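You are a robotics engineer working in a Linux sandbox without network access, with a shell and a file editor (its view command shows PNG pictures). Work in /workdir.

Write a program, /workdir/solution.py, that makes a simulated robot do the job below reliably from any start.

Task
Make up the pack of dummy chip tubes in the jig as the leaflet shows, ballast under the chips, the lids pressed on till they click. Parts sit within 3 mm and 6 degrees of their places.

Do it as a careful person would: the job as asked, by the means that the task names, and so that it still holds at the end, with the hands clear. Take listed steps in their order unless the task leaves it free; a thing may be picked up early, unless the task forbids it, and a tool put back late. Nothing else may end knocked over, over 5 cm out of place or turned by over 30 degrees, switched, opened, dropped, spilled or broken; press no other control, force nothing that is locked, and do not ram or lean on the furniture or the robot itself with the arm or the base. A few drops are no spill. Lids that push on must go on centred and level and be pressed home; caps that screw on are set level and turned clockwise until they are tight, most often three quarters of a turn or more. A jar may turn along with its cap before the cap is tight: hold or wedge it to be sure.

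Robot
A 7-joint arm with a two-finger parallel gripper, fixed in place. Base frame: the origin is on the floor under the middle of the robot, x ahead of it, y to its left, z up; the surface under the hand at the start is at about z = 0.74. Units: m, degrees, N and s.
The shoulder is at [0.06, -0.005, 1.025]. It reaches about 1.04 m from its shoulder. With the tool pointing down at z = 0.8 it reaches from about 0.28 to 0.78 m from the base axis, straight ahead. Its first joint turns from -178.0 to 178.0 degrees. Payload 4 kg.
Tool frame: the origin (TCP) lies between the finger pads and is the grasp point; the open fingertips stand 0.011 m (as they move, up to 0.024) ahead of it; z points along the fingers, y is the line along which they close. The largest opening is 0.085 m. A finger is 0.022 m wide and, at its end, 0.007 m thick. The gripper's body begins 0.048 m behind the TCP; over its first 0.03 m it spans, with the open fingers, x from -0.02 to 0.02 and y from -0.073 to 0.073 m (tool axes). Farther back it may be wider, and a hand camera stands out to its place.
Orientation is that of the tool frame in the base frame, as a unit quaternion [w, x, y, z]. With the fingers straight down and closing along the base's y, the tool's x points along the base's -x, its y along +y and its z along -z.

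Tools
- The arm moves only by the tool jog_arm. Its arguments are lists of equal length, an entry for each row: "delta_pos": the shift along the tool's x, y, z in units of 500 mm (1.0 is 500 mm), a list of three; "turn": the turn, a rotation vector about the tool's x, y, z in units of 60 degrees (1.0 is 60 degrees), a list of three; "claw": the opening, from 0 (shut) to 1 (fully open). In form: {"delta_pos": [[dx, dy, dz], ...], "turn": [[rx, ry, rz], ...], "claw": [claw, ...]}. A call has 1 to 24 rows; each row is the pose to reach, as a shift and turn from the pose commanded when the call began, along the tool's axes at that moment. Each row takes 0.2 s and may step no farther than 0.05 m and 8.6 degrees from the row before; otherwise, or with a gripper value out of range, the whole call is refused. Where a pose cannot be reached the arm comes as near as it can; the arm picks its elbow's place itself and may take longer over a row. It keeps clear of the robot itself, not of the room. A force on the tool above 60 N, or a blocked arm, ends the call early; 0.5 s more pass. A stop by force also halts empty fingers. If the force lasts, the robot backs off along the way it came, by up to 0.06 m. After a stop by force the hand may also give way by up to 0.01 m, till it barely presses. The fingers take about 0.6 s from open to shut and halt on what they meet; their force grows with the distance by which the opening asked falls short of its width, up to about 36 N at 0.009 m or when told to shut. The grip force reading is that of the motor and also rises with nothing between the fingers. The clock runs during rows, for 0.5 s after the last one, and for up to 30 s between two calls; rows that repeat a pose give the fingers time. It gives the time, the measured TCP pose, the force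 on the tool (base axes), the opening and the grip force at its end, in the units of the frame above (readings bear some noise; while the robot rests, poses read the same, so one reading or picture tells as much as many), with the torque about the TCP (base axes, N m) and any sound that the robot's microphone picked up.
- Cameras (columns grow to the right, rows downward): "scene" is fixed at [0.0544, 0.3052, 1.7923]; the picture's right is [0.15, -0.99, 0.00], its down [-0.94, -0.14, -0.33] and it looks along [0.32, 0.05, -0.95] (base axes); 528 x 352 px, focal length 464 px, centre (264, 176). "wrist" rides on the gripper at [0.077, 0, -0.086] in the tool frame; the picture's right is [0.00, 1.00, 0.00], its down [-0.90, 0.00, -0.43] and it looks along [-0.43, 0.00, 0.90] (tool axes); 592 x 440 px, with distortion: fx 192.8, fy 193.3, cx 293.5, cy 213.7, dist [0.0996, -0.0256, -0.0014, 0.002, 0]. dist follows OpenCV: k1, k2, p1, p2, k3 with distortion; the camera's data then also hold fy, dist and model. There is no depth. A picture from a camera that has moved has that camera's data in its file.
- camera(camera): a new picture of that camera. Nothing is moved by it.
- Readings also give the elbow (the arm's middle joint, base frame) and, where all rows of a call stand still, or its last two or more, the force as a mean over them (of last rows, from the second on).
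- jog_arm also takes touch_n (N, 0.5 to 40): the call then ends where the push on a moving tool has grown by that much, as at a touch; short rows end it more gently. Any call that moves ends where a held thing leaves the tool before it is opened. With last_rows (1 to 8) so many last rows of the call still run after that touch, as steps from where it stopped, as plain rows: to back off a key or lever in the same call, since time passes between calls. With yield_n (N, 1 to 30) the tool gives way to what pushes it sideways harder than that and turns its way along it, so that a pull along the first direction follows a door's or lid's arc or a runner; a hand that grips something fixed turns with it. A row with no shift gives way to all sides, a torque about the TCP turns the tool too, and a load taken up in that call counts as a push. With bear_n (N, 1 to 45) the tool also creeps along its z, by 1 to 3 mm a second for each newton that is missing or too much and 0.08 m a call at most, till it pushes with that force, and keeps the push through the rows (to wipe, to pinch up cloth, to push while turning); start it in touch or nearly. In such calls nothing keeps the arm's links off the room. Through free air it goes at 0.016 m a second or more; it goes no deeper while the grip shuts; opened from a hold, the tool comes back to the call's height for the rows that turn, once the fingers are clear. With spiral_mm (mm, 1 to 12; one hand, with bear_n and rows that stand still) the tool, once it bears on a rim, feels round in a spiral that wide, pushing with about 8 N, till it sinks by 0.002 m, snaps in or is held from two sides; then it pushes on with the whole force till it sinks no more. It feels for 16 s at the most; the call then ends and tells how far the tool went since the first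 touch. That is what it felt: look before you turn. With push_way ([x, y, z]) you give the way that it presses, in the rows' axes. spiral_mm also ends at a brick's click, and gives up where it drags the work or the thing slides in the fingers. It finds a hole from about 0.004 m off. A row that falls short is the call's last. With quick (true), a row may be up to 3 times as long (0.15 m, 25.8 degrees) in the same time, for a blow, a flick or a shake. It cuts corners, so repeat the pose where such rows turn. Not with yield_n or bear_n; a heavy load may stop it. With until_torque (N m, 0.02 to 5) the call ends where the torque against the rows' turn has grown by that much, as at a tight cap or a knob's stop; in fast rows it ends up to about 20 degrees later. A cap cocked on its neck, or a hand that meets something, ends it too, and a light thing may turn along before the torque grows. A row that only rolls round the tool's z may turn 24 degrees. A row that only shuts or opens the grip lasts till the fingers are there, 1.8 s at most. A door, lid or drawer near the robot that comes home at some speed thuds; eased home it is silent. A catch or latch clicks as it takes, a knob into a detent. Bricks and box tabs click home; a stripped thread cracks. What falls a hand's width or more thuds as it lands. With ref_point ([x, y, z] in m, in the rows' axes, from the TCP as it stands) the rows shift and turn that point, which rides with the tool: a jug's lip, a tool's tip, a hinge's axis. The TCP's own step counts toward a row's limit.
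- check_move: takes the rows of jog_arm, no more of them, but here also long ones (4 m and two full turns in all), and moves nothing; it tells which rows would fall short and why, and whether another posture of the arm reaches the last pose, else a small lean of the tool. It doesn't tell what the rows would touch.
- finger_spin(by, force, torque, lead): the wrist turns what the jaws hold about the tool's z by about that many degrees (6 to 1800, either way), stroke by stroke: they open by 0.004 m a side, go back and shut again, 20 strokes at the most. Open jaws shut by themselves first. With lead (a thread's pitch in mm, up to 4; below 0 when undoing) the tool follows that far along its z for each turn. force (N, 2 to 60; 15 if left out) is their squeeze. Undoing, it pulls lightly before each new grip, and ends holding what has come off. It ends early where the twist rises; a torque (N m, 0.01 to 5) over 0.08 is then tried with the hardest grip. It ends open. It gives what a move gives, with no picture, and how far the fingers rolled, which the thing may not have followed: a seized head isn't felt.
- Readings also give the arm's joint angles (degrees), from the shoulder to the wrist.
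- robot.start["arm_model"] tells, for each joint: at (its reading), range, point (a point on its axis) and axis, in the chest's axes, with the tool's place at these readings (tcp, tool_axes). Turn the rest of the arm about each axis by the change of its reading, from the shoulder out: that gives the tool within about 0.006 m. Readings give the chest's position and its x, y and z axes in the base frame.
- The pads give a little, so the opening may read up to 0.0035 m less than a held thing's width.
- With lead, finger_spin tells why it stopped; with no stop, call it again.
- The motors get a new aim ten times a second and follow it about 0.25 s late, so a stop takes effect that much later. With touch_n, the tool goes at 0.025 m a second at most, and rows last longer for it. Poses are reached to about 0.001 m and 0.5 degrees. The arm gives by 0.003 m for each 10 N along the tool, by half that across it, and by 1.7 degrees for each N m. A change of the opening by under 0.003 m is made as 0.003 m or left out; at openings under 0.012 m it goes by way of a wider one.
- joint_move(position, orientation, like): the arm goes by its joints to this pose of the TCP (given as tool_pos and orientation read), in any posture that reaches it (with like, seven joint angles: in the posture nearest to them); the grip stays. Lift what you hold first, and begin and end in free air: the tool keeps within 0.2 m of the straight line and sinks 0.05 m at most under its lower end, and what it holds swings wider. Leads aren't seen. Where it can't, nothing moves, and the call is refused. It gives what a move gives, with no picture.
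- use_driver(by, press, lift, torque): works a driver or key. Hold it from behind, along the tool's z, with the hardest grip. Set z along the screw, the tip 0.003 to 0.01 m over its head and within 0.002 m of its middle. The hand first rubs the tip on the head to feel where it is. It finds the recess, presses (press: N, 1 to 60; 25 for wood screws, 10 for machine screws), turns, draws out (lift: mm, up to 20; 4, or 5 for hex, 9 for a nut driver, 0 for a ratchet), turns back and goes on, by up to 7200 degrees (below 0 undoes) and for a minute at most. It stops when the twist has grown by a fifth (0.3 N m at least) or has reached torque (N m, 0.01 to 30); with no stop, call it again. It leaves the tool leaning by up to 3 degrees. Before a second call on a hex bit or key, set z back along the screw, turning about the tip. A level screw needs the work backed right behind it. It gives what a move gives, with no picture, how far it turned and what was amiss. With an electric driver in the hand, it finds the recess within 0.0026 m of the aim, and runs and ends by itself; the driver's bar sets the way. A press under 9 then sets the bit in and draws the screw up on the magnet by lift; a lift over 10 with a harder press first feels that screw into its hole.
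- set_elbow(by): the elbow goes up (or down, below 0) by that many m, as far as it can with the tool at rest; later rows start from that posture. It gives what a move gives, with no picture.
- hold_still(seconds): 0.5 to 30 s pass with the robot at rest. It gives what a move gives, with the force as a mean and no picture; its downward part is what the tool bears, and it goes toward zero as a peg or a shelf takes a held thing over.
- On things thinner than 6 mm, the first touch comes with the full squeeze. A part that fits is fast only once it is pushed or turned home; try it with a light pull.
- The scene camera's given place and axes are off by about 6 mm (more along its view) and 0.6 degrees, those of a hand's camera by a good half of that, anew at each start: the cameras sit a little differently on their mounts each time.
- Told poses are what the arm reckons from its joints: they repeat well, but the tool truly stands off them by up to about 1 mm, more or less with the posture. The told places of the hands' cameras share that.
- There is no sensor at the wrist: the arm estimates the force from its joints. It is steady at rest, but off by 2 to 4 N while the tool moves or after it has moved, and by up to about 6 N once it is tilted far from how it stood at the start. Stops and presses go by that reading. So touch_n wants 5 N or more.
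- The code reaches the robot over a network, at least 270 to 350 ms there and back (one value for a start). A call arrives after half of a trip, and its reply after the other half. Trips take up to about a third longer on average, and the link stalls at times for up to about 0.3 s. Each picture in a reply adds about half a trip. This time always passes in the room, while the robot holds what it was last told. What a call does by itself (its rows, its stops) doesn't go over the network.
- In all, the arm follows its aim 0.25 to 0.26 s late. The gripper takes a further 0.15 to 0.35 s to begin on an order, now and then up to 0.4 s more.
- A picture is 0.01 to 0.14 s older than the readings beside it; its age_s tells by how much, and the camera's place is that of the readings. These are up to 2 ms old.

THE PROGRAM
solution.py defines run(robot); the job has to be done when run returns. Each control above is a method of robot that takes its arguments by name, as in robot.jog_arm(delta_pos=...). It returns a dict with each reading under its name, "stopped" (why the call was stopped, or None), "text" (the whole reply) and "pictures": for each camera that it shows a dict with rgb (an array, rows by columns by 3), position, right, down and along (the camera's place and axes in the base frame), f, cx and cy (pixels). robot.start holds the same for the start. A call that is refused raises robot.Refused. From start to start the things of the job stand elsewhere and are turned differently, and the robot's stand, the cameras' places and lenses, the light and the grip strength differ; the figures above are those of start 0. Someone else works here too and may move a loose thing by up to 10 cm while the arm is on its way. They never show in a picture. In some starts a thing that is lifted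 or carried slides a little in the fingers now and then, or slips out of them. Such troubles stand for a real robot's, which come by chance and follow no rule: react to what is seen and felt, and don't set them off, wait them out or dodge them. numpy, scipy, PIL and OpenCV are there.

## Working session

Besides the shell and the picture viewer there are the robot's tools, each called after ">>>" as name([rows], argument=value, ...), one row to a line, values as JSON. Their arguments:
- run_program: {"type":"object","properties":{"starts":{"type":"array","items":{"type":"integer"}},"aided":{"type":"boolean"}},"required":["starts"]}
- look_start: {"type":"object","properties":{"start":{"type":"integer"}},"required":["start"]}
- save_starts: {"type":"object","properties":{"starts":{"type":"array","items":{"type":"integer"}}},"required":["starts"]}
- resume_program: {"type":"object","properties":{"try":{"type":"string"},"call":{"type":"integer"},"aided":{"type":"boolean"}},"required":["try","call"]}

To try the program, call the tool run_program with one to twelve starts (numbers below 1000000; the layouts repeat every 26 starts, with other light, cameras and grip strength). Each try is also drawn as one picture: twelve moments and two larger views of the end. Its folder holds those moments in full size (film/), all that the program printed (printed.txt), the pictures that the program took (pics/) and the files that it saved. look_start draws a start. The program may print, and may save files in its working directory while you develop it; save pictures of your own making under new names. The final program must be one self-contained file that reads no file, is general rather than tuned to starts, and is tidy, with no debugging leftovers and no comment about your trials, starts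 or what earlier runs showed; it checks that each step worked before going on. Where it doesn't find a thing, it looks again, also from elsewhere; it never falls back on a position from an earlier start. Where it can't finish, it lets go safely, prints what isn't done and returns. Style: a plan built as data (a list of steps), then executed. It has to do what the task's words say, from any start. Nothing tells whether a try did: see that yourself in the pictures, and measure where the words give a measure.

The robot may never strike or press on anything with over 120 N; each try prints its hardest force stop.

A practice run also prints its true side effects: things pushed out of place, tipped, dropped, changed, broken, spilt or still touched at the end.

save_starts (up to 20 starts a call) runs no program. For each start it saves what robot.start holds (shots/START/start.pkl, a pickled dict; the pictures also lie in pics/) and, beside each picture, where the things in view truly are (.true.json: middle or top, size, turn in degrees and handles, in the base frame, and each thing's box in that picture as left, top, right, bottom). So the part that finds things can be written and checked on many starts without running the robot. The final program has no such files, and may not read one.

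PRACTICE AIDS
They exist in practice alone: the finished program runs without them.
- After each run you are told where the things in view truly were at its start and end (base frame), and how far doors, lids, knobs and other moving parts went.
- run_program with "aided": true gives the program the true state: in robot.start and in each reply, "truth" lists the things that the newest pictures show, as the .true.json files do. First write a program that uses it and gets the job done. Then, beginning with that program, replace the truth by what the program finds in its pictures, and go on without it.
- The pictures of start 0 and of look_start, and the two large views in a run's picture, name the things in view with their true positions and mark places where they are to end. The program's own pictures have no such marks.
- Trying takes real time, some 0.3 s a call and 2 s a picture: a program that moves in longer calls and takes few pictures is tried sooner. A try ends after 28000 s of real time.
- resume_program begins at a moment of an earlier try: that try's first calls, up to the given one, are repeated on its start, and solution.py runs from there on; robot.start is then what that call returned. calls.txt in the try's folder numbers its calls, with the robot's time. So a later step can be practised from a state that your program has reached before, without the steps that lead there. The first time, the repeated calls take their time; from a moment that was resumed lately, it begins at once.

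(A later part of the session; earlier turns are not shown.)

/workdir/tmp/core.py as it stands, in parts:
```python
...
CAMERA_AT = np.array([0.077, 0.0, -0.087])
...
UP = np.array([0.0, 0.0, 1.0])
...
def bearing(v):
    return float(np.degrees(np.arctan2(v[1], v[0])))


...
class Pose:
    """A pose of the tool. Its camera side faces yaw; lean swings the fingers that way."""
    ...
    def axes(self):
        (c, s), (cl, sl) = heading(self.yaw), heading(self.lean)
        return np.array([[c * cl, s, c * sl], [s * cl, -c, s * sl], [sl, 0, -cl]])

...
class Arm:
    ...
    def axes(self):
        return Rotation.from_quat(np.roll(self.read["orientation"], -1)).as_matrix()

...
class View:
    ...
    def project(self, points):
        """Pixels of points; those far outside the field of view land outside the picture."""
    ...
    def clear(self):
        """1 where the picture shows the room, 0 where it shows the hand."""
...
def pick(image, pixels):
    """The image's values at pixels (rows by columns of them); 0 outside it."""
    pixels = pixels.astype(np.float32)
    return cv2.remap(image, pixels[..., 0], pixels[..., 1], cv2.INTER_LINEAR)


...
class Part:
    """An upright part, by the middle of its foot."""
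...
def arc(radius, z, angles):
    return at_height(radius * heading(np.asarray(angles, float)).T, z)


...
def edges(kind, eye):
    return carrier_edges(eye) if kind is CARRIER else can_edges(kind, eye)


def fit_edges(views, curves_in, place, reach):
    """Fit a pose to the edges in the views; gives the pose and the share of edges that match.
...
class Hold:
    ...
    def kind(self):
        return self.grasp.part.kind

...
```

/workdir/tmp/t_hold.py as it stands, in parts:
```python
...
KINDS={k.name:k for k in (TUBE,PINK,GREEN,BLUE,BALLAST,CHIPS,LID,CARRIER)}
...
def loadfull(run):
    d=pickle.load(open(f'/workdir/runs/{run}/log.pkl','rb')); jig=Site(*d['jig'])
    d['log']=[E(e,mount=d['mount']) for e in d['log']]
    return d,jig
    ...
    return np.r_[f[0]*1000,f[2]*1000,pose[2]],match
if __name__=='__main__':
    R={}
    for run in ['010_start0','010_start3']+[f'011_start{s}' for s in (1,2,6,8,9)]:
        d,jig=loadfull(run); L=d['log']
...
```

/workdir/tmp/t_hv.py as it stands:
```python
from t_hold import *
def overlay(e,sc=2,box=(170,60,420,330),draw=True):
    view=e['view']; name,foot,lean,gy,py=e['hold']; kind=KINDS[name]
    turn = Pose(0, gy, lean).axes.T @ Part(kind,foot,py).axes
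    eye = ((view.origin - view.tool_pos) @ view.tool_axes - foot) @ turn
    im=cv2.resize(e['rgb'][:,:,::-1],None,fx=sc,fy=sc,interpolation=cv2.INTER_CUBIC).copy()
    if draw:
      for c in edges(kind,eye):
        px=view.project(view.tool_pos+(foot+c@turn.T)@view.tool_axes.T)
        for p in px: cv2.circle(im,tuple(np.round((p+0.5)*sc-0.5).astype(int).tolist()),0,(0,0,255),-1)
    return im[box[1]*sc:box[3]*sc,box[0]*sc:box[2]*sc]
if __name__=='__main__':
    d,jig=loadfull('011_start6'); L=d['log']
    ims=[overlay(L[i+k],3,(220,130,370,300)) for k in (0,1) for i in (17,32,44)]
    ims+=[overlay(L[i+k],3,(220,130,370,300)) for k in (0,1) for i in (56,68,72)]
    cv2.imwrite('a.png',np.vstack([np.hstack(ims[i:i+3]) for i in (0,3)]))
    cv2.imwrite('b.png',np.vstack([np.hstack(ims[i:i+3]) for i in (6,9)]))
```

View /workdir/tmp/a.png

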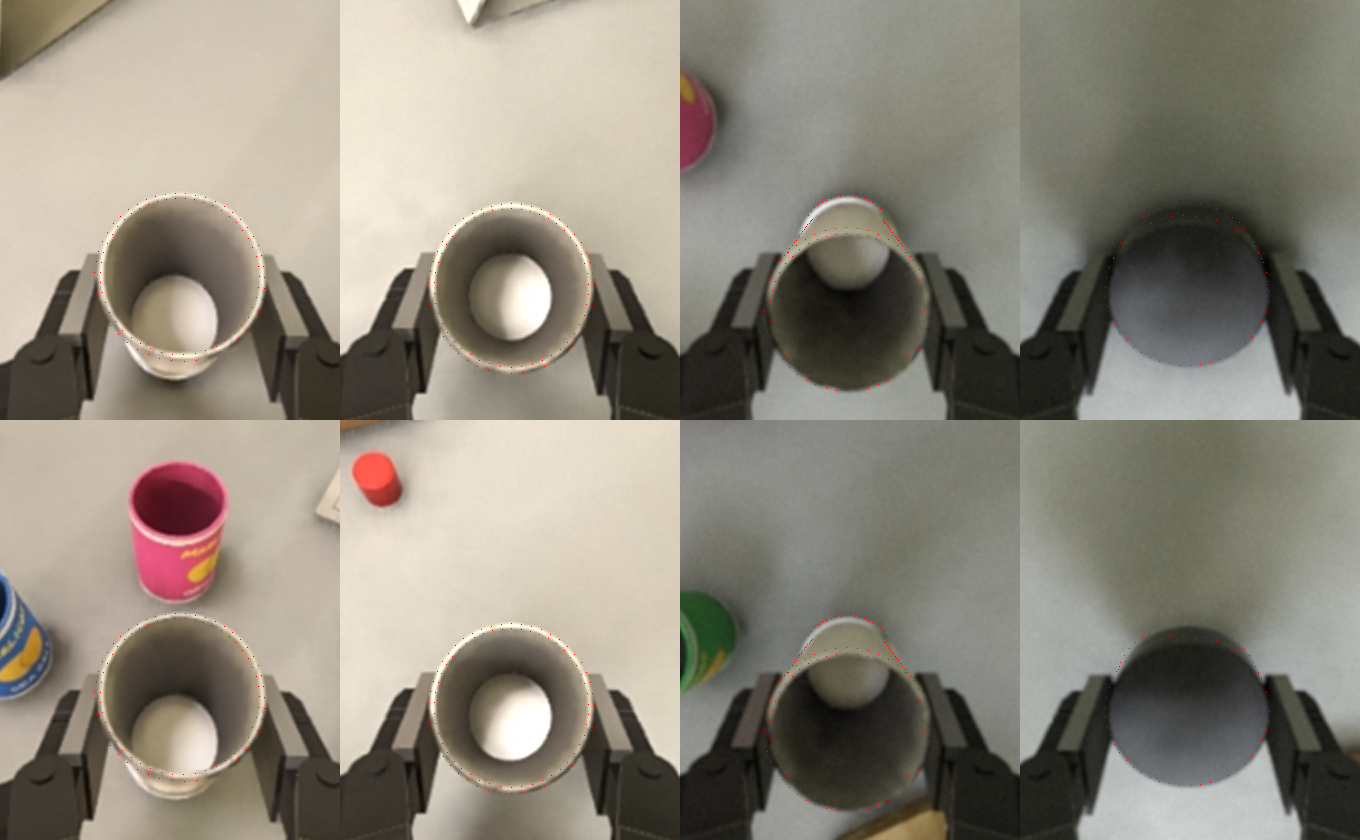

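```bash
cd /workdir/tmp && cat > t_shift.py <<'EOF'
from t_hold import *
def grain(view):
    du,dv=view.slopes
    uu,vv,uv=(du*du).sum(-1),(dv*dv).sum(-1),(du*dv).sum(-1)
    s=uu+vv
    return np.stack([uu-vv,2*uv],-1)/(cv2.GaussianBlur(s,(0,0),2)+s+20)[...,None]
def shifts(e,f,band=2):
    a,b=e['view'],f['view']; name,foot,lean,gy,py=e['hold']; kind=KINDS[name]
    turn = Pose(0, gy, lean).axes.T @ Part(kind,foot,py).axes
    eye = ((a.origin - a.tool_pos) @ a.tool_axes - foot) @ turn
    px=a.project(a.tool_pos+(foot+np.concatenate(edges(kind,eye))@turn.T)@a.tool_axes.T)
    px=px[px[:,0]>-100]
    mask=np.zeros(a.clear.shape,np.uint8); cv2.fillConvexPoly(mask,cv2.convexHull(np.round(px).astype(np.int32)),1)
    mask=cv2.dilate(mask,np.ones((3,3),np.uint8))*a.clear
    r,c=np.nonzero(mask); A,B=grain(a),grain(b)
    out=[]
    mid=np.percentile(r,30)
    S=np.arange(-15,15.1,0.25)
    for sel in (r<=mid,r>mid,r>0):
        p=np.stack([c[sel],r[sel]],-1).astype(float); ref=A[r[sel],c[sel]]
        now=pick(B,p[None]+np.c_[0*S,S][:,None])
        sc=(now*ref).sum((1,2))/np.sqrt((now**2).sum((1,2))*(ref**2).sum())
        out+=[S[sc.argmax()],sc.max()]
    return np.array(out)
if __name__=='__main__':
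    R={}
    for run in ['010_start0','010_start3']+[f'011_start{s}' for s in (1,2,6,8,9)]:
        L=loadfull(run)[0]['log']
        for i,e in enumerate(L[:-1]):
            if e['tag']=='grab' and e['hold'] and L[i+1]['hold']:
                R.setdefault(e['hold'][0].split()[-1],[]).append((run,i,e['hold'][2],shifts(e,L[i+1])))
    for k,rows in R.items():
        A=np.array([r[3] for r in rows])
        print(k,len(rows),'med',np.median(A,0),'min',A.min(0))
        for r in rows:
            if (np.abs(r[3][::2])>0.8).any(): print('   ',*r)
EOF
python3 t_shift.py; grep -a -A12 'grasp carrier' ../runs/011_start2/notes.txt; grep -a -B8 press ../runs/011_start2/notes.txt | tail -20
```

```text
tube 30 med [-0.125  0.451 -0.25   0.554 -0.25   0.511] min [-1.75   0.36  -6.5    0.364 -6.5    0.362]
    011_start1 17 0 [-1.75   0.433 -6.5    0.473 -6.5    0.409]
    011_start9 31 0 [0.5   0.454 1.5   0.487 1.5   0.463]
sleeve 27 med [0.    0.818 0.    0.694 0.    0.722] min [ -8.5     0.229  -0.5     0.084 -12.5     0.074]
    011_start9 35 0 [0.5   0.645 1.5   0.669 1.5   0.648]
    011_start9 39 0 [ -8.5     0.229  12.5     0.084 -12.5     0.074]
ballast 21 med [0.    0.779 0.    0.907 0.    0.87 ] min [-0.75   0.369 -1.5    0.556 -1.5    0.484]
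    011_start1 95 0 [-0.75   0.369 -1.5    0.556 -1.5    0.484]
stack 23 med [0.25  0.58  0.25  0.516 0.25  0.543] min [-13.      0.056  -0.25    0.198  -0.25    0.127]
    010_start0 75 0 [-13.      0.056   0.5     0.198   0.5     0.127]
carrier 7 med [-0.25   0.836  0.25   0.688 -0.25   0.729] min [-0.5    0.677  0.25   0.59  -0.25   0.617]
lid 26 med [ 0.5    0.566 -0.25   0.465  0.25   0.497] min [-0.5    0.381 -0.5    0.291 -0.25   0.316]
    011_start1 119 0 [13.25   0.435 -0.5    0.465  0.25   0.428]
    011_start6 72 0 [12.75   0.522 -0.5    0.436  0.25   0.451]
    011_start6 76 0 [13.25   0.515 -0.25   0.509  0.25   0.498]
t577 grasp carrier [0.4878 0.268 ] -31.5384 0 0.028 16.1243
t582 pic 73 grab
t582 see carrier 0.7111 [-0.0006 -0.0006  0.    ]
t593 held [-0.0005 -0.037   0.0392] 0.0099 27.0
t593 pic 74 grab
t597 pic 75 insert
t597 hold [ 0.2 -1.  -0.2] 0.5977
t597 tube [0.925 0.8  ] 0.3221
t597 tube [0.6 0.9] 0.6106
t597 tube [1.1   0.175] 0.3393
t600 miss [-0.0117 -0.8124 -5.4581]
t602 miss [-0.1117  0.2876 -3.5581]
t603 miss [-0.5117  0.0876 -0.4581]
--
t683 pic 83 insert
t683 hold [-1.4  2.  -1.6] 0.6282
t683 tube [-0.1  1.4] 0.6771
t686 miss [-0.119  -0.5763 -4.9969]
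t688 miss [-0.119   0.2237 -3.4969]
t690 miss [-0.719   0.0237  0.4031]
t692 entry False [ 0.6847 -0.0581 -9.1021] [-1.3, -1.3, 0.8]
t694 down False [1.0534 0.442  1.1979] [-1.5, -3.0, 8.1]
t708 press snap [0.0004 0.0014 0.0004] [-6.4, -9.4, 32.0]
--
t761 hold [-0.6  1.4 -1.2] 0.7094
t761 tube [0.3 0.7] 0.6998
t764 miss [-0.93    0.0129 -5.1065]
t766 miss [ 0.07   -0.2871 -3.4065]
t767 miss [ 0.37   -0.4871 -0.3065]
t770 entry False [ 0.03   -0.1129 -9.2935] [0.0, -0.8, 1.9]
t772 down True [ 0.33   -0.0129  1.2065] [-0.3, -1.4, 2.5]
t784 STOP/HEARD stopped in row 24: the force on the tool changed by as much as was asked; the commanded pose now lies on the row's line, as far along as the tool got snap [0.5694 0.2074 0.8717] 0.02
t784 press snap [0.0013 0.0007 0.0002] [-1.9, -2.4, 3.3]
```

```bash
cd /workdir/tmp && python3 - <<'EOF'
from t_hv import *
ims=[]
for run,i in (('010_start0',75),('011_start9',31),('011_start9',35),('011_start1',95)):
    L=loadfull(run)[0]['log']; ims.append(np.vstack([overlay(L[i+k],3,(238,160,352,320)) for k in (0,1)]))
cv2.imwrite('/workdir/tmp/a.png',np.hstack(ims))
EOF
grep -a -B3 -A12 'pic 75 ' ../runs/010_start0/notes.txt;  grep -a -B1 -A8 'pic 31 \|pic 35 ' ../runs/011_start9/notes.txt
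```

```text
t556 pic 74 grab
t556 see chip stack 0.5557 [0.0006 0.0002 0.    ]
t566 held [-0.0001  0.      0.047 ] 0.0388 17.4
t566 pic 75 grab
t572 pic 76 insert
t572 hold [-0.6  4.  -4.8] 0.6188
t572 tube [-0.6  0.4] 0.5847
t575 miss [-0.1321 -0.1844 -5.1016]
t577 miss [-0.1321  0.0156 -4.1016]
t578 miss [ 0.6679 -0.1844 -0.2016]
t581 entry False [-0.1679  0.1844 -9.1984] [-0.3, 3.4, -2.3]
t583 down False [-0.1679  0.6844 18.8016] [-0.3, 2.6, -1.1]
t587 pic 77 do
t587 grasp carrier [0.408 0.167] 33.7593 0 0.028 18.1624
t592 pic 78 grab
t592 see carrier 0.7389 [ 0.0012 -0.0002  0.    ]
t199 held [-0.      0.      0.0867] 0.0448 23.1
t199 pic 31 grab
t204 pic 32 insert
t204 hold [-1.  -0.2  0. ] 0.4119
t207 miss [-0.0302  0.3435 -4.6001]
t209 miss [-0.2302  0.1435 -4.4001]
t211 miss [ 0.6698 -0.0565  0.2999]
t213 entry False [ 0.0302  0.2565 -8.5999] [2.7, -0.7, 0.5]
t214 down False [0.4305 0.4113 0.1009] [0.8, -0.4, 7.0]
t219 pic 33 do
--
t234 held [0.     0.     0.0637] 0.05 7.3
t234 pic 35 grab
t239 pic 36 insert
t239 hold [-0.85 -0.25  0.75] 0.6137
t239 tube [1.  0.4] 0.5157
t242 miss [-0.4145 -0.0573 -4.9007]
t243 miss [ 0.2855  0.3427 -3.9007]
t245 miss [ 0.0855 -0.2573 -0.0007]
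t248 entry False [ 0.3145  0.2573 -8.6993] [1.1, -0.5, 1.7]
t253 down False [ 0.8045  0.8475 -0.7989] [-0.2, -0.4, 5.2]
```

View /workdir/tmp/a.png

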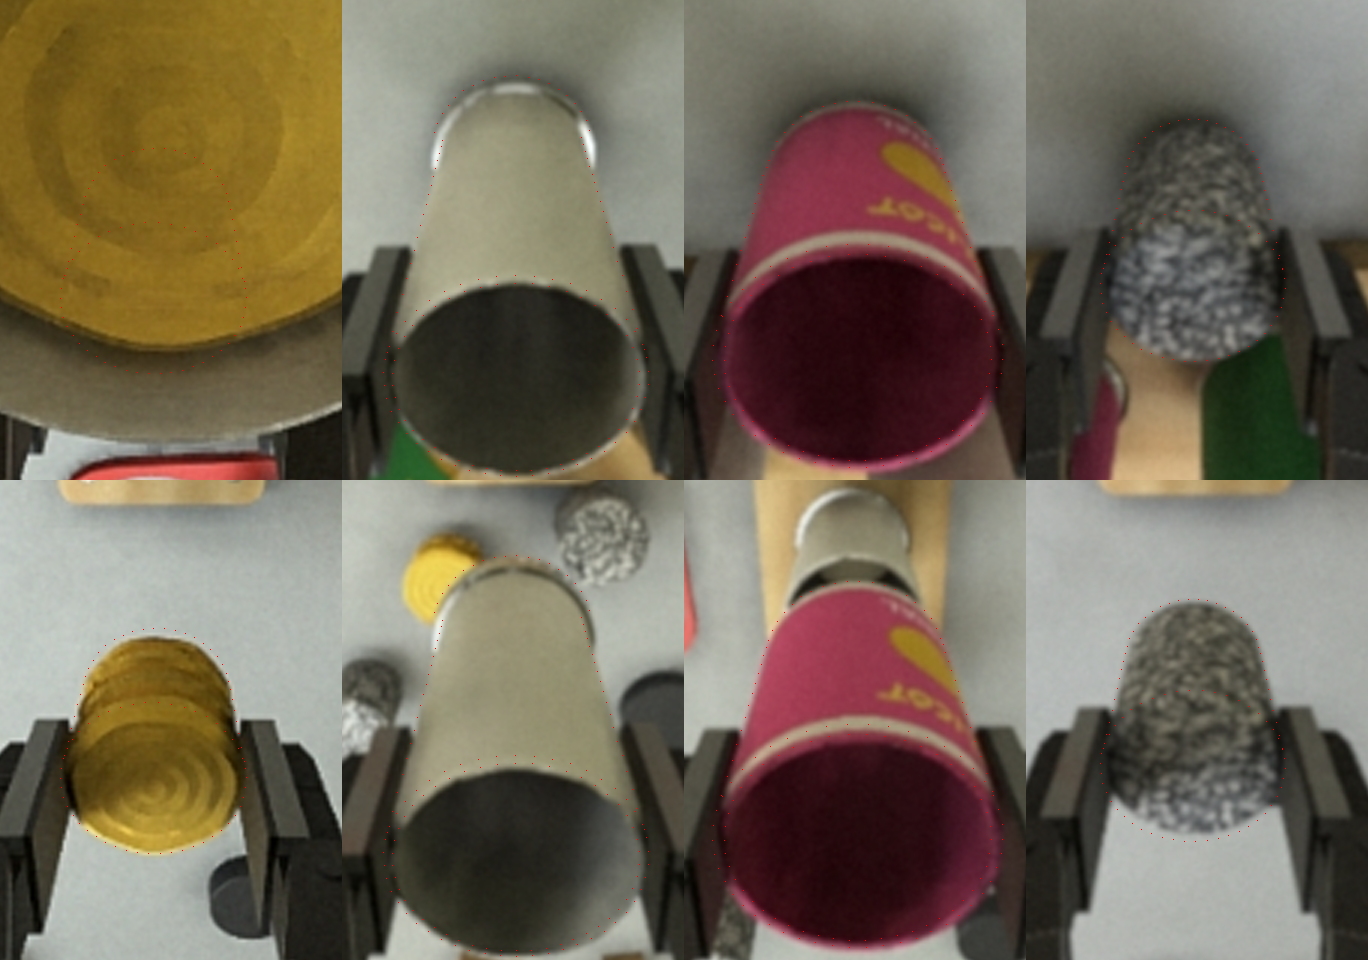

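```bash
cd /workdir/tmp && cat > t_hold3.py <<'EOF'
from t_hold import *
import core
SH={'tube':(0.0222,0.025),'sleeve':(0.0255,0.025),'ballast':(0.0187,0.0187),'stack':(0.0184,0.018),'lid':(0.0258,0.0254)}
def can_edges(kind, eye):
    rt,rf=SH[kind.name.split()[-1]]
    facing, away = bearing(eye), np.linalg.norm(eye[:2])
    around = np.arange(0, 361, 7.5)
    curves = [arc(rt, kind.height, around)]
    if kind.wall:
        curves.append(arc(kind.radius - kind.wall, kind.height, around))
    if away > 1.5 * kind.radius:
        half = np.degrees(np.arccos(kind.radius / away))
        curves.append(arc(rf, 0, facing + np.linspace(-half, half, 20)))
        heights = np.arange(0.004, kind.height, 0.005)
        curves += [arc(kind.radius, 0, [facing + side]) + np.outer(heights, UP) for side in (-half, half)]
    return curves
core.can_edges=can_edges
def fit3(e,n=1):
    view=e['view']; name,foot,lean,gy,py=e['hold']; kind=KINDS[name]
    turn = Pose(0, gy, lean).axes.T @ Part(kind,foot,py).axes
    c=np.array([0,0,0.012]); s=c-CAMERA_AT; across=np.cross((0,1,0),s/np.linalg.norm(s))
    def place(points, pose):
        tilt = Rotation.from_euler("y", pose[1] if n>1 else 0, degrees=True).as_matrix()
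        local = (foot + points @ turn.T-c) @ tilt.T +c+ pose[0]*across
        return view.tool_pos + local @ view.tool_axes.T
    eye = ((view.origin - view.tool_pos) @ view.tool_axes - foot) @ turn
    pose, match = fit_edges([view], lambda _: core.edges(kind, eye), place, (0.008, 10)[:n])
    return np.r_[pose,0][:2]*(1000,1),match
if __name__=='__main__':
  DD={run:loadfull(run)[0] for run in ['010_start0','010_start3']+[f'011_start{s}' for s in (1,2,6,8,9)]}
  for n in (1,2):
    R={}
    for run,d in DD.items():
        L=d['log']
        for i,e in enumerate(L):
            if e['hold'] and e['tag']!='grab':
                a,ma=fit3(e,n)
                R.setdefault(e['hold'][0].split()[-1],[]).append((run,i,e['hold'][2],a,round(ma,2)))
    for k,rows in R.items():
        B=np.array([r[3] for r in rows]); m=np.median(B,0)
        print(n,k,len(rows),'med',m,'mad',1.5*np.median(np.abs(B-m),0),'match',np.percentile([r[4] for r in rows],[0,10,50]))
        for r in rows:
            if (np.abs(r[3]-m)>(1.,2.5)).any(): print('   ',*r)
EOF
python3 t_hold3.py
```

```text
1 tube 34 med [0. 0.] mad [0.6 0. ] match [0.23 0.28 0.41]
    010_start0 26 10 [-1.4  0. ] 0.35
    011_start1 18 0 [3.2 0. ] 0.28
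    011_start1 19 0 [1.9 0. ] 0.28
    011_start1 20 0 [1.15 0.  ] 0.24
    011_start1 21 0 [1.1 0. ] 0.23
    011_start1 22 0 [6.9 0. ] 0.24
1 sleeve 27 med [0.1 0. ] mad [0.375 0.   ] match [0.14  0.356 0.48 ]
    011_start9 36 0 [-1.  0.] 0.51
    011_start9 40 0 [6.4 0. ] 0.14
1 ballast 21 med [0. 0.] mad [0.3 0. ] match [0.37 0.38 0.48]
    010_start3 62 0 [-1.8  0. ] 0.38
    011_start1 92 0 [-1.4  0. ] 0.42
1 stack 23 med [-0.2  0. ] mad [0.3 0. ] match [0.36 0.37 0.42]
    011_start8 65 20 [1. 0.] 0.48
1 carrier 7 med [-0.8  0. ] mad [0.3 0. ] match [0.43  0.448 0.48 ]
1 lid 26 med [-0.175  0.   ] mad [0.262 0.   ] match [0.48  0.505 0.605]
2 tube 34 med [-0.275  0.   ] mad [0.562 0.891] match [0.34 0.37 0.42]
    010_start3 26 50 [-1.2  -3.25] 0.38
    011_start1 18 0 [ 3.7   -2.687] 0.37
    011_start1 19 0 [ 3.85  -2.875] 0.37
    011_start1 20 0 [ 6.5   -4.312] 0.37
    011_start1 21 0 [ 6.9   -4.625] 0.36
    011_start1 22 0 [ 6.2 -6.5] 0.34
    011_start2 26 50 [0.8  1.25] 0.54
    011_start6 26 40 [-0.7   -3.875] 0.45
    011_start9 29 30 [-2.4 -8.5] 0.37
2 sleeve 27 med [ 0.1  -0.75] mad [0.45  0.562] match [0.17 0.43 0.5 ]
    010_start3 43 0 [ 0.5 -4. ] 0.43
    011_start2 37 40 [2.    6.875] 0.43
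    011_start8 37 0 [ 1.2  -3.25] 0.52
    011_start9 40 0 [ 8.25  -2.312] 0.17
2 ballast 21 med [ 0.2  -0.75] mad [0.3   0.375] match [0.38 0.43 0.5 ]
    010_start3 62 0 [-1.6 -2. ] 0.43
2 stack 23 med [ 0.4   -1.437] mad [1.5   5.344] match [0.39  0.452 0.48 ]
    010_start0 68 0 [-1.55   3.813] 0.47
    010_start3 66 0 [-2.1    3.813] 0.48
    010_start3 77 0 [ 1.4 -5. ] 0.5
    011_start1 100 0 [-1.6  4. ] 0.5
    011_start1 108 0 [ 1.6  -4.25] 0.5
    011_start2 63 0 [-1.2   3.75] 0.52
    011_start2 71 0 [ 1.7   -5.188] 0.48
    011_start6 57 0 [-1.6   3.75] 0.57
    011_start6 65 0 [ 1. -5.] 0.48
    011_start8 57 0 [-1.6  4. ] 0.54
    011_start8 61 0 [-1.4  4. ] 0.48
    011_start8 65 20 [ 1.4 -1.5] 0.52
    011_start8 68 0 [ 1.6 -6. ] 0.51
    011_start9 60 0 [-1.5   3.75] 0.54
2 carrier 7 med [-0.4 -1.5] mad [0.3   0.281] match [0.49  0.496 0.51 ]
2 lid 26 med [-0.4    1.375] mad [0.562 2.016] match [0.5   0.525 0.6  ]
    011_start6 81 20 [-0.2  -3.75] 0.83
```

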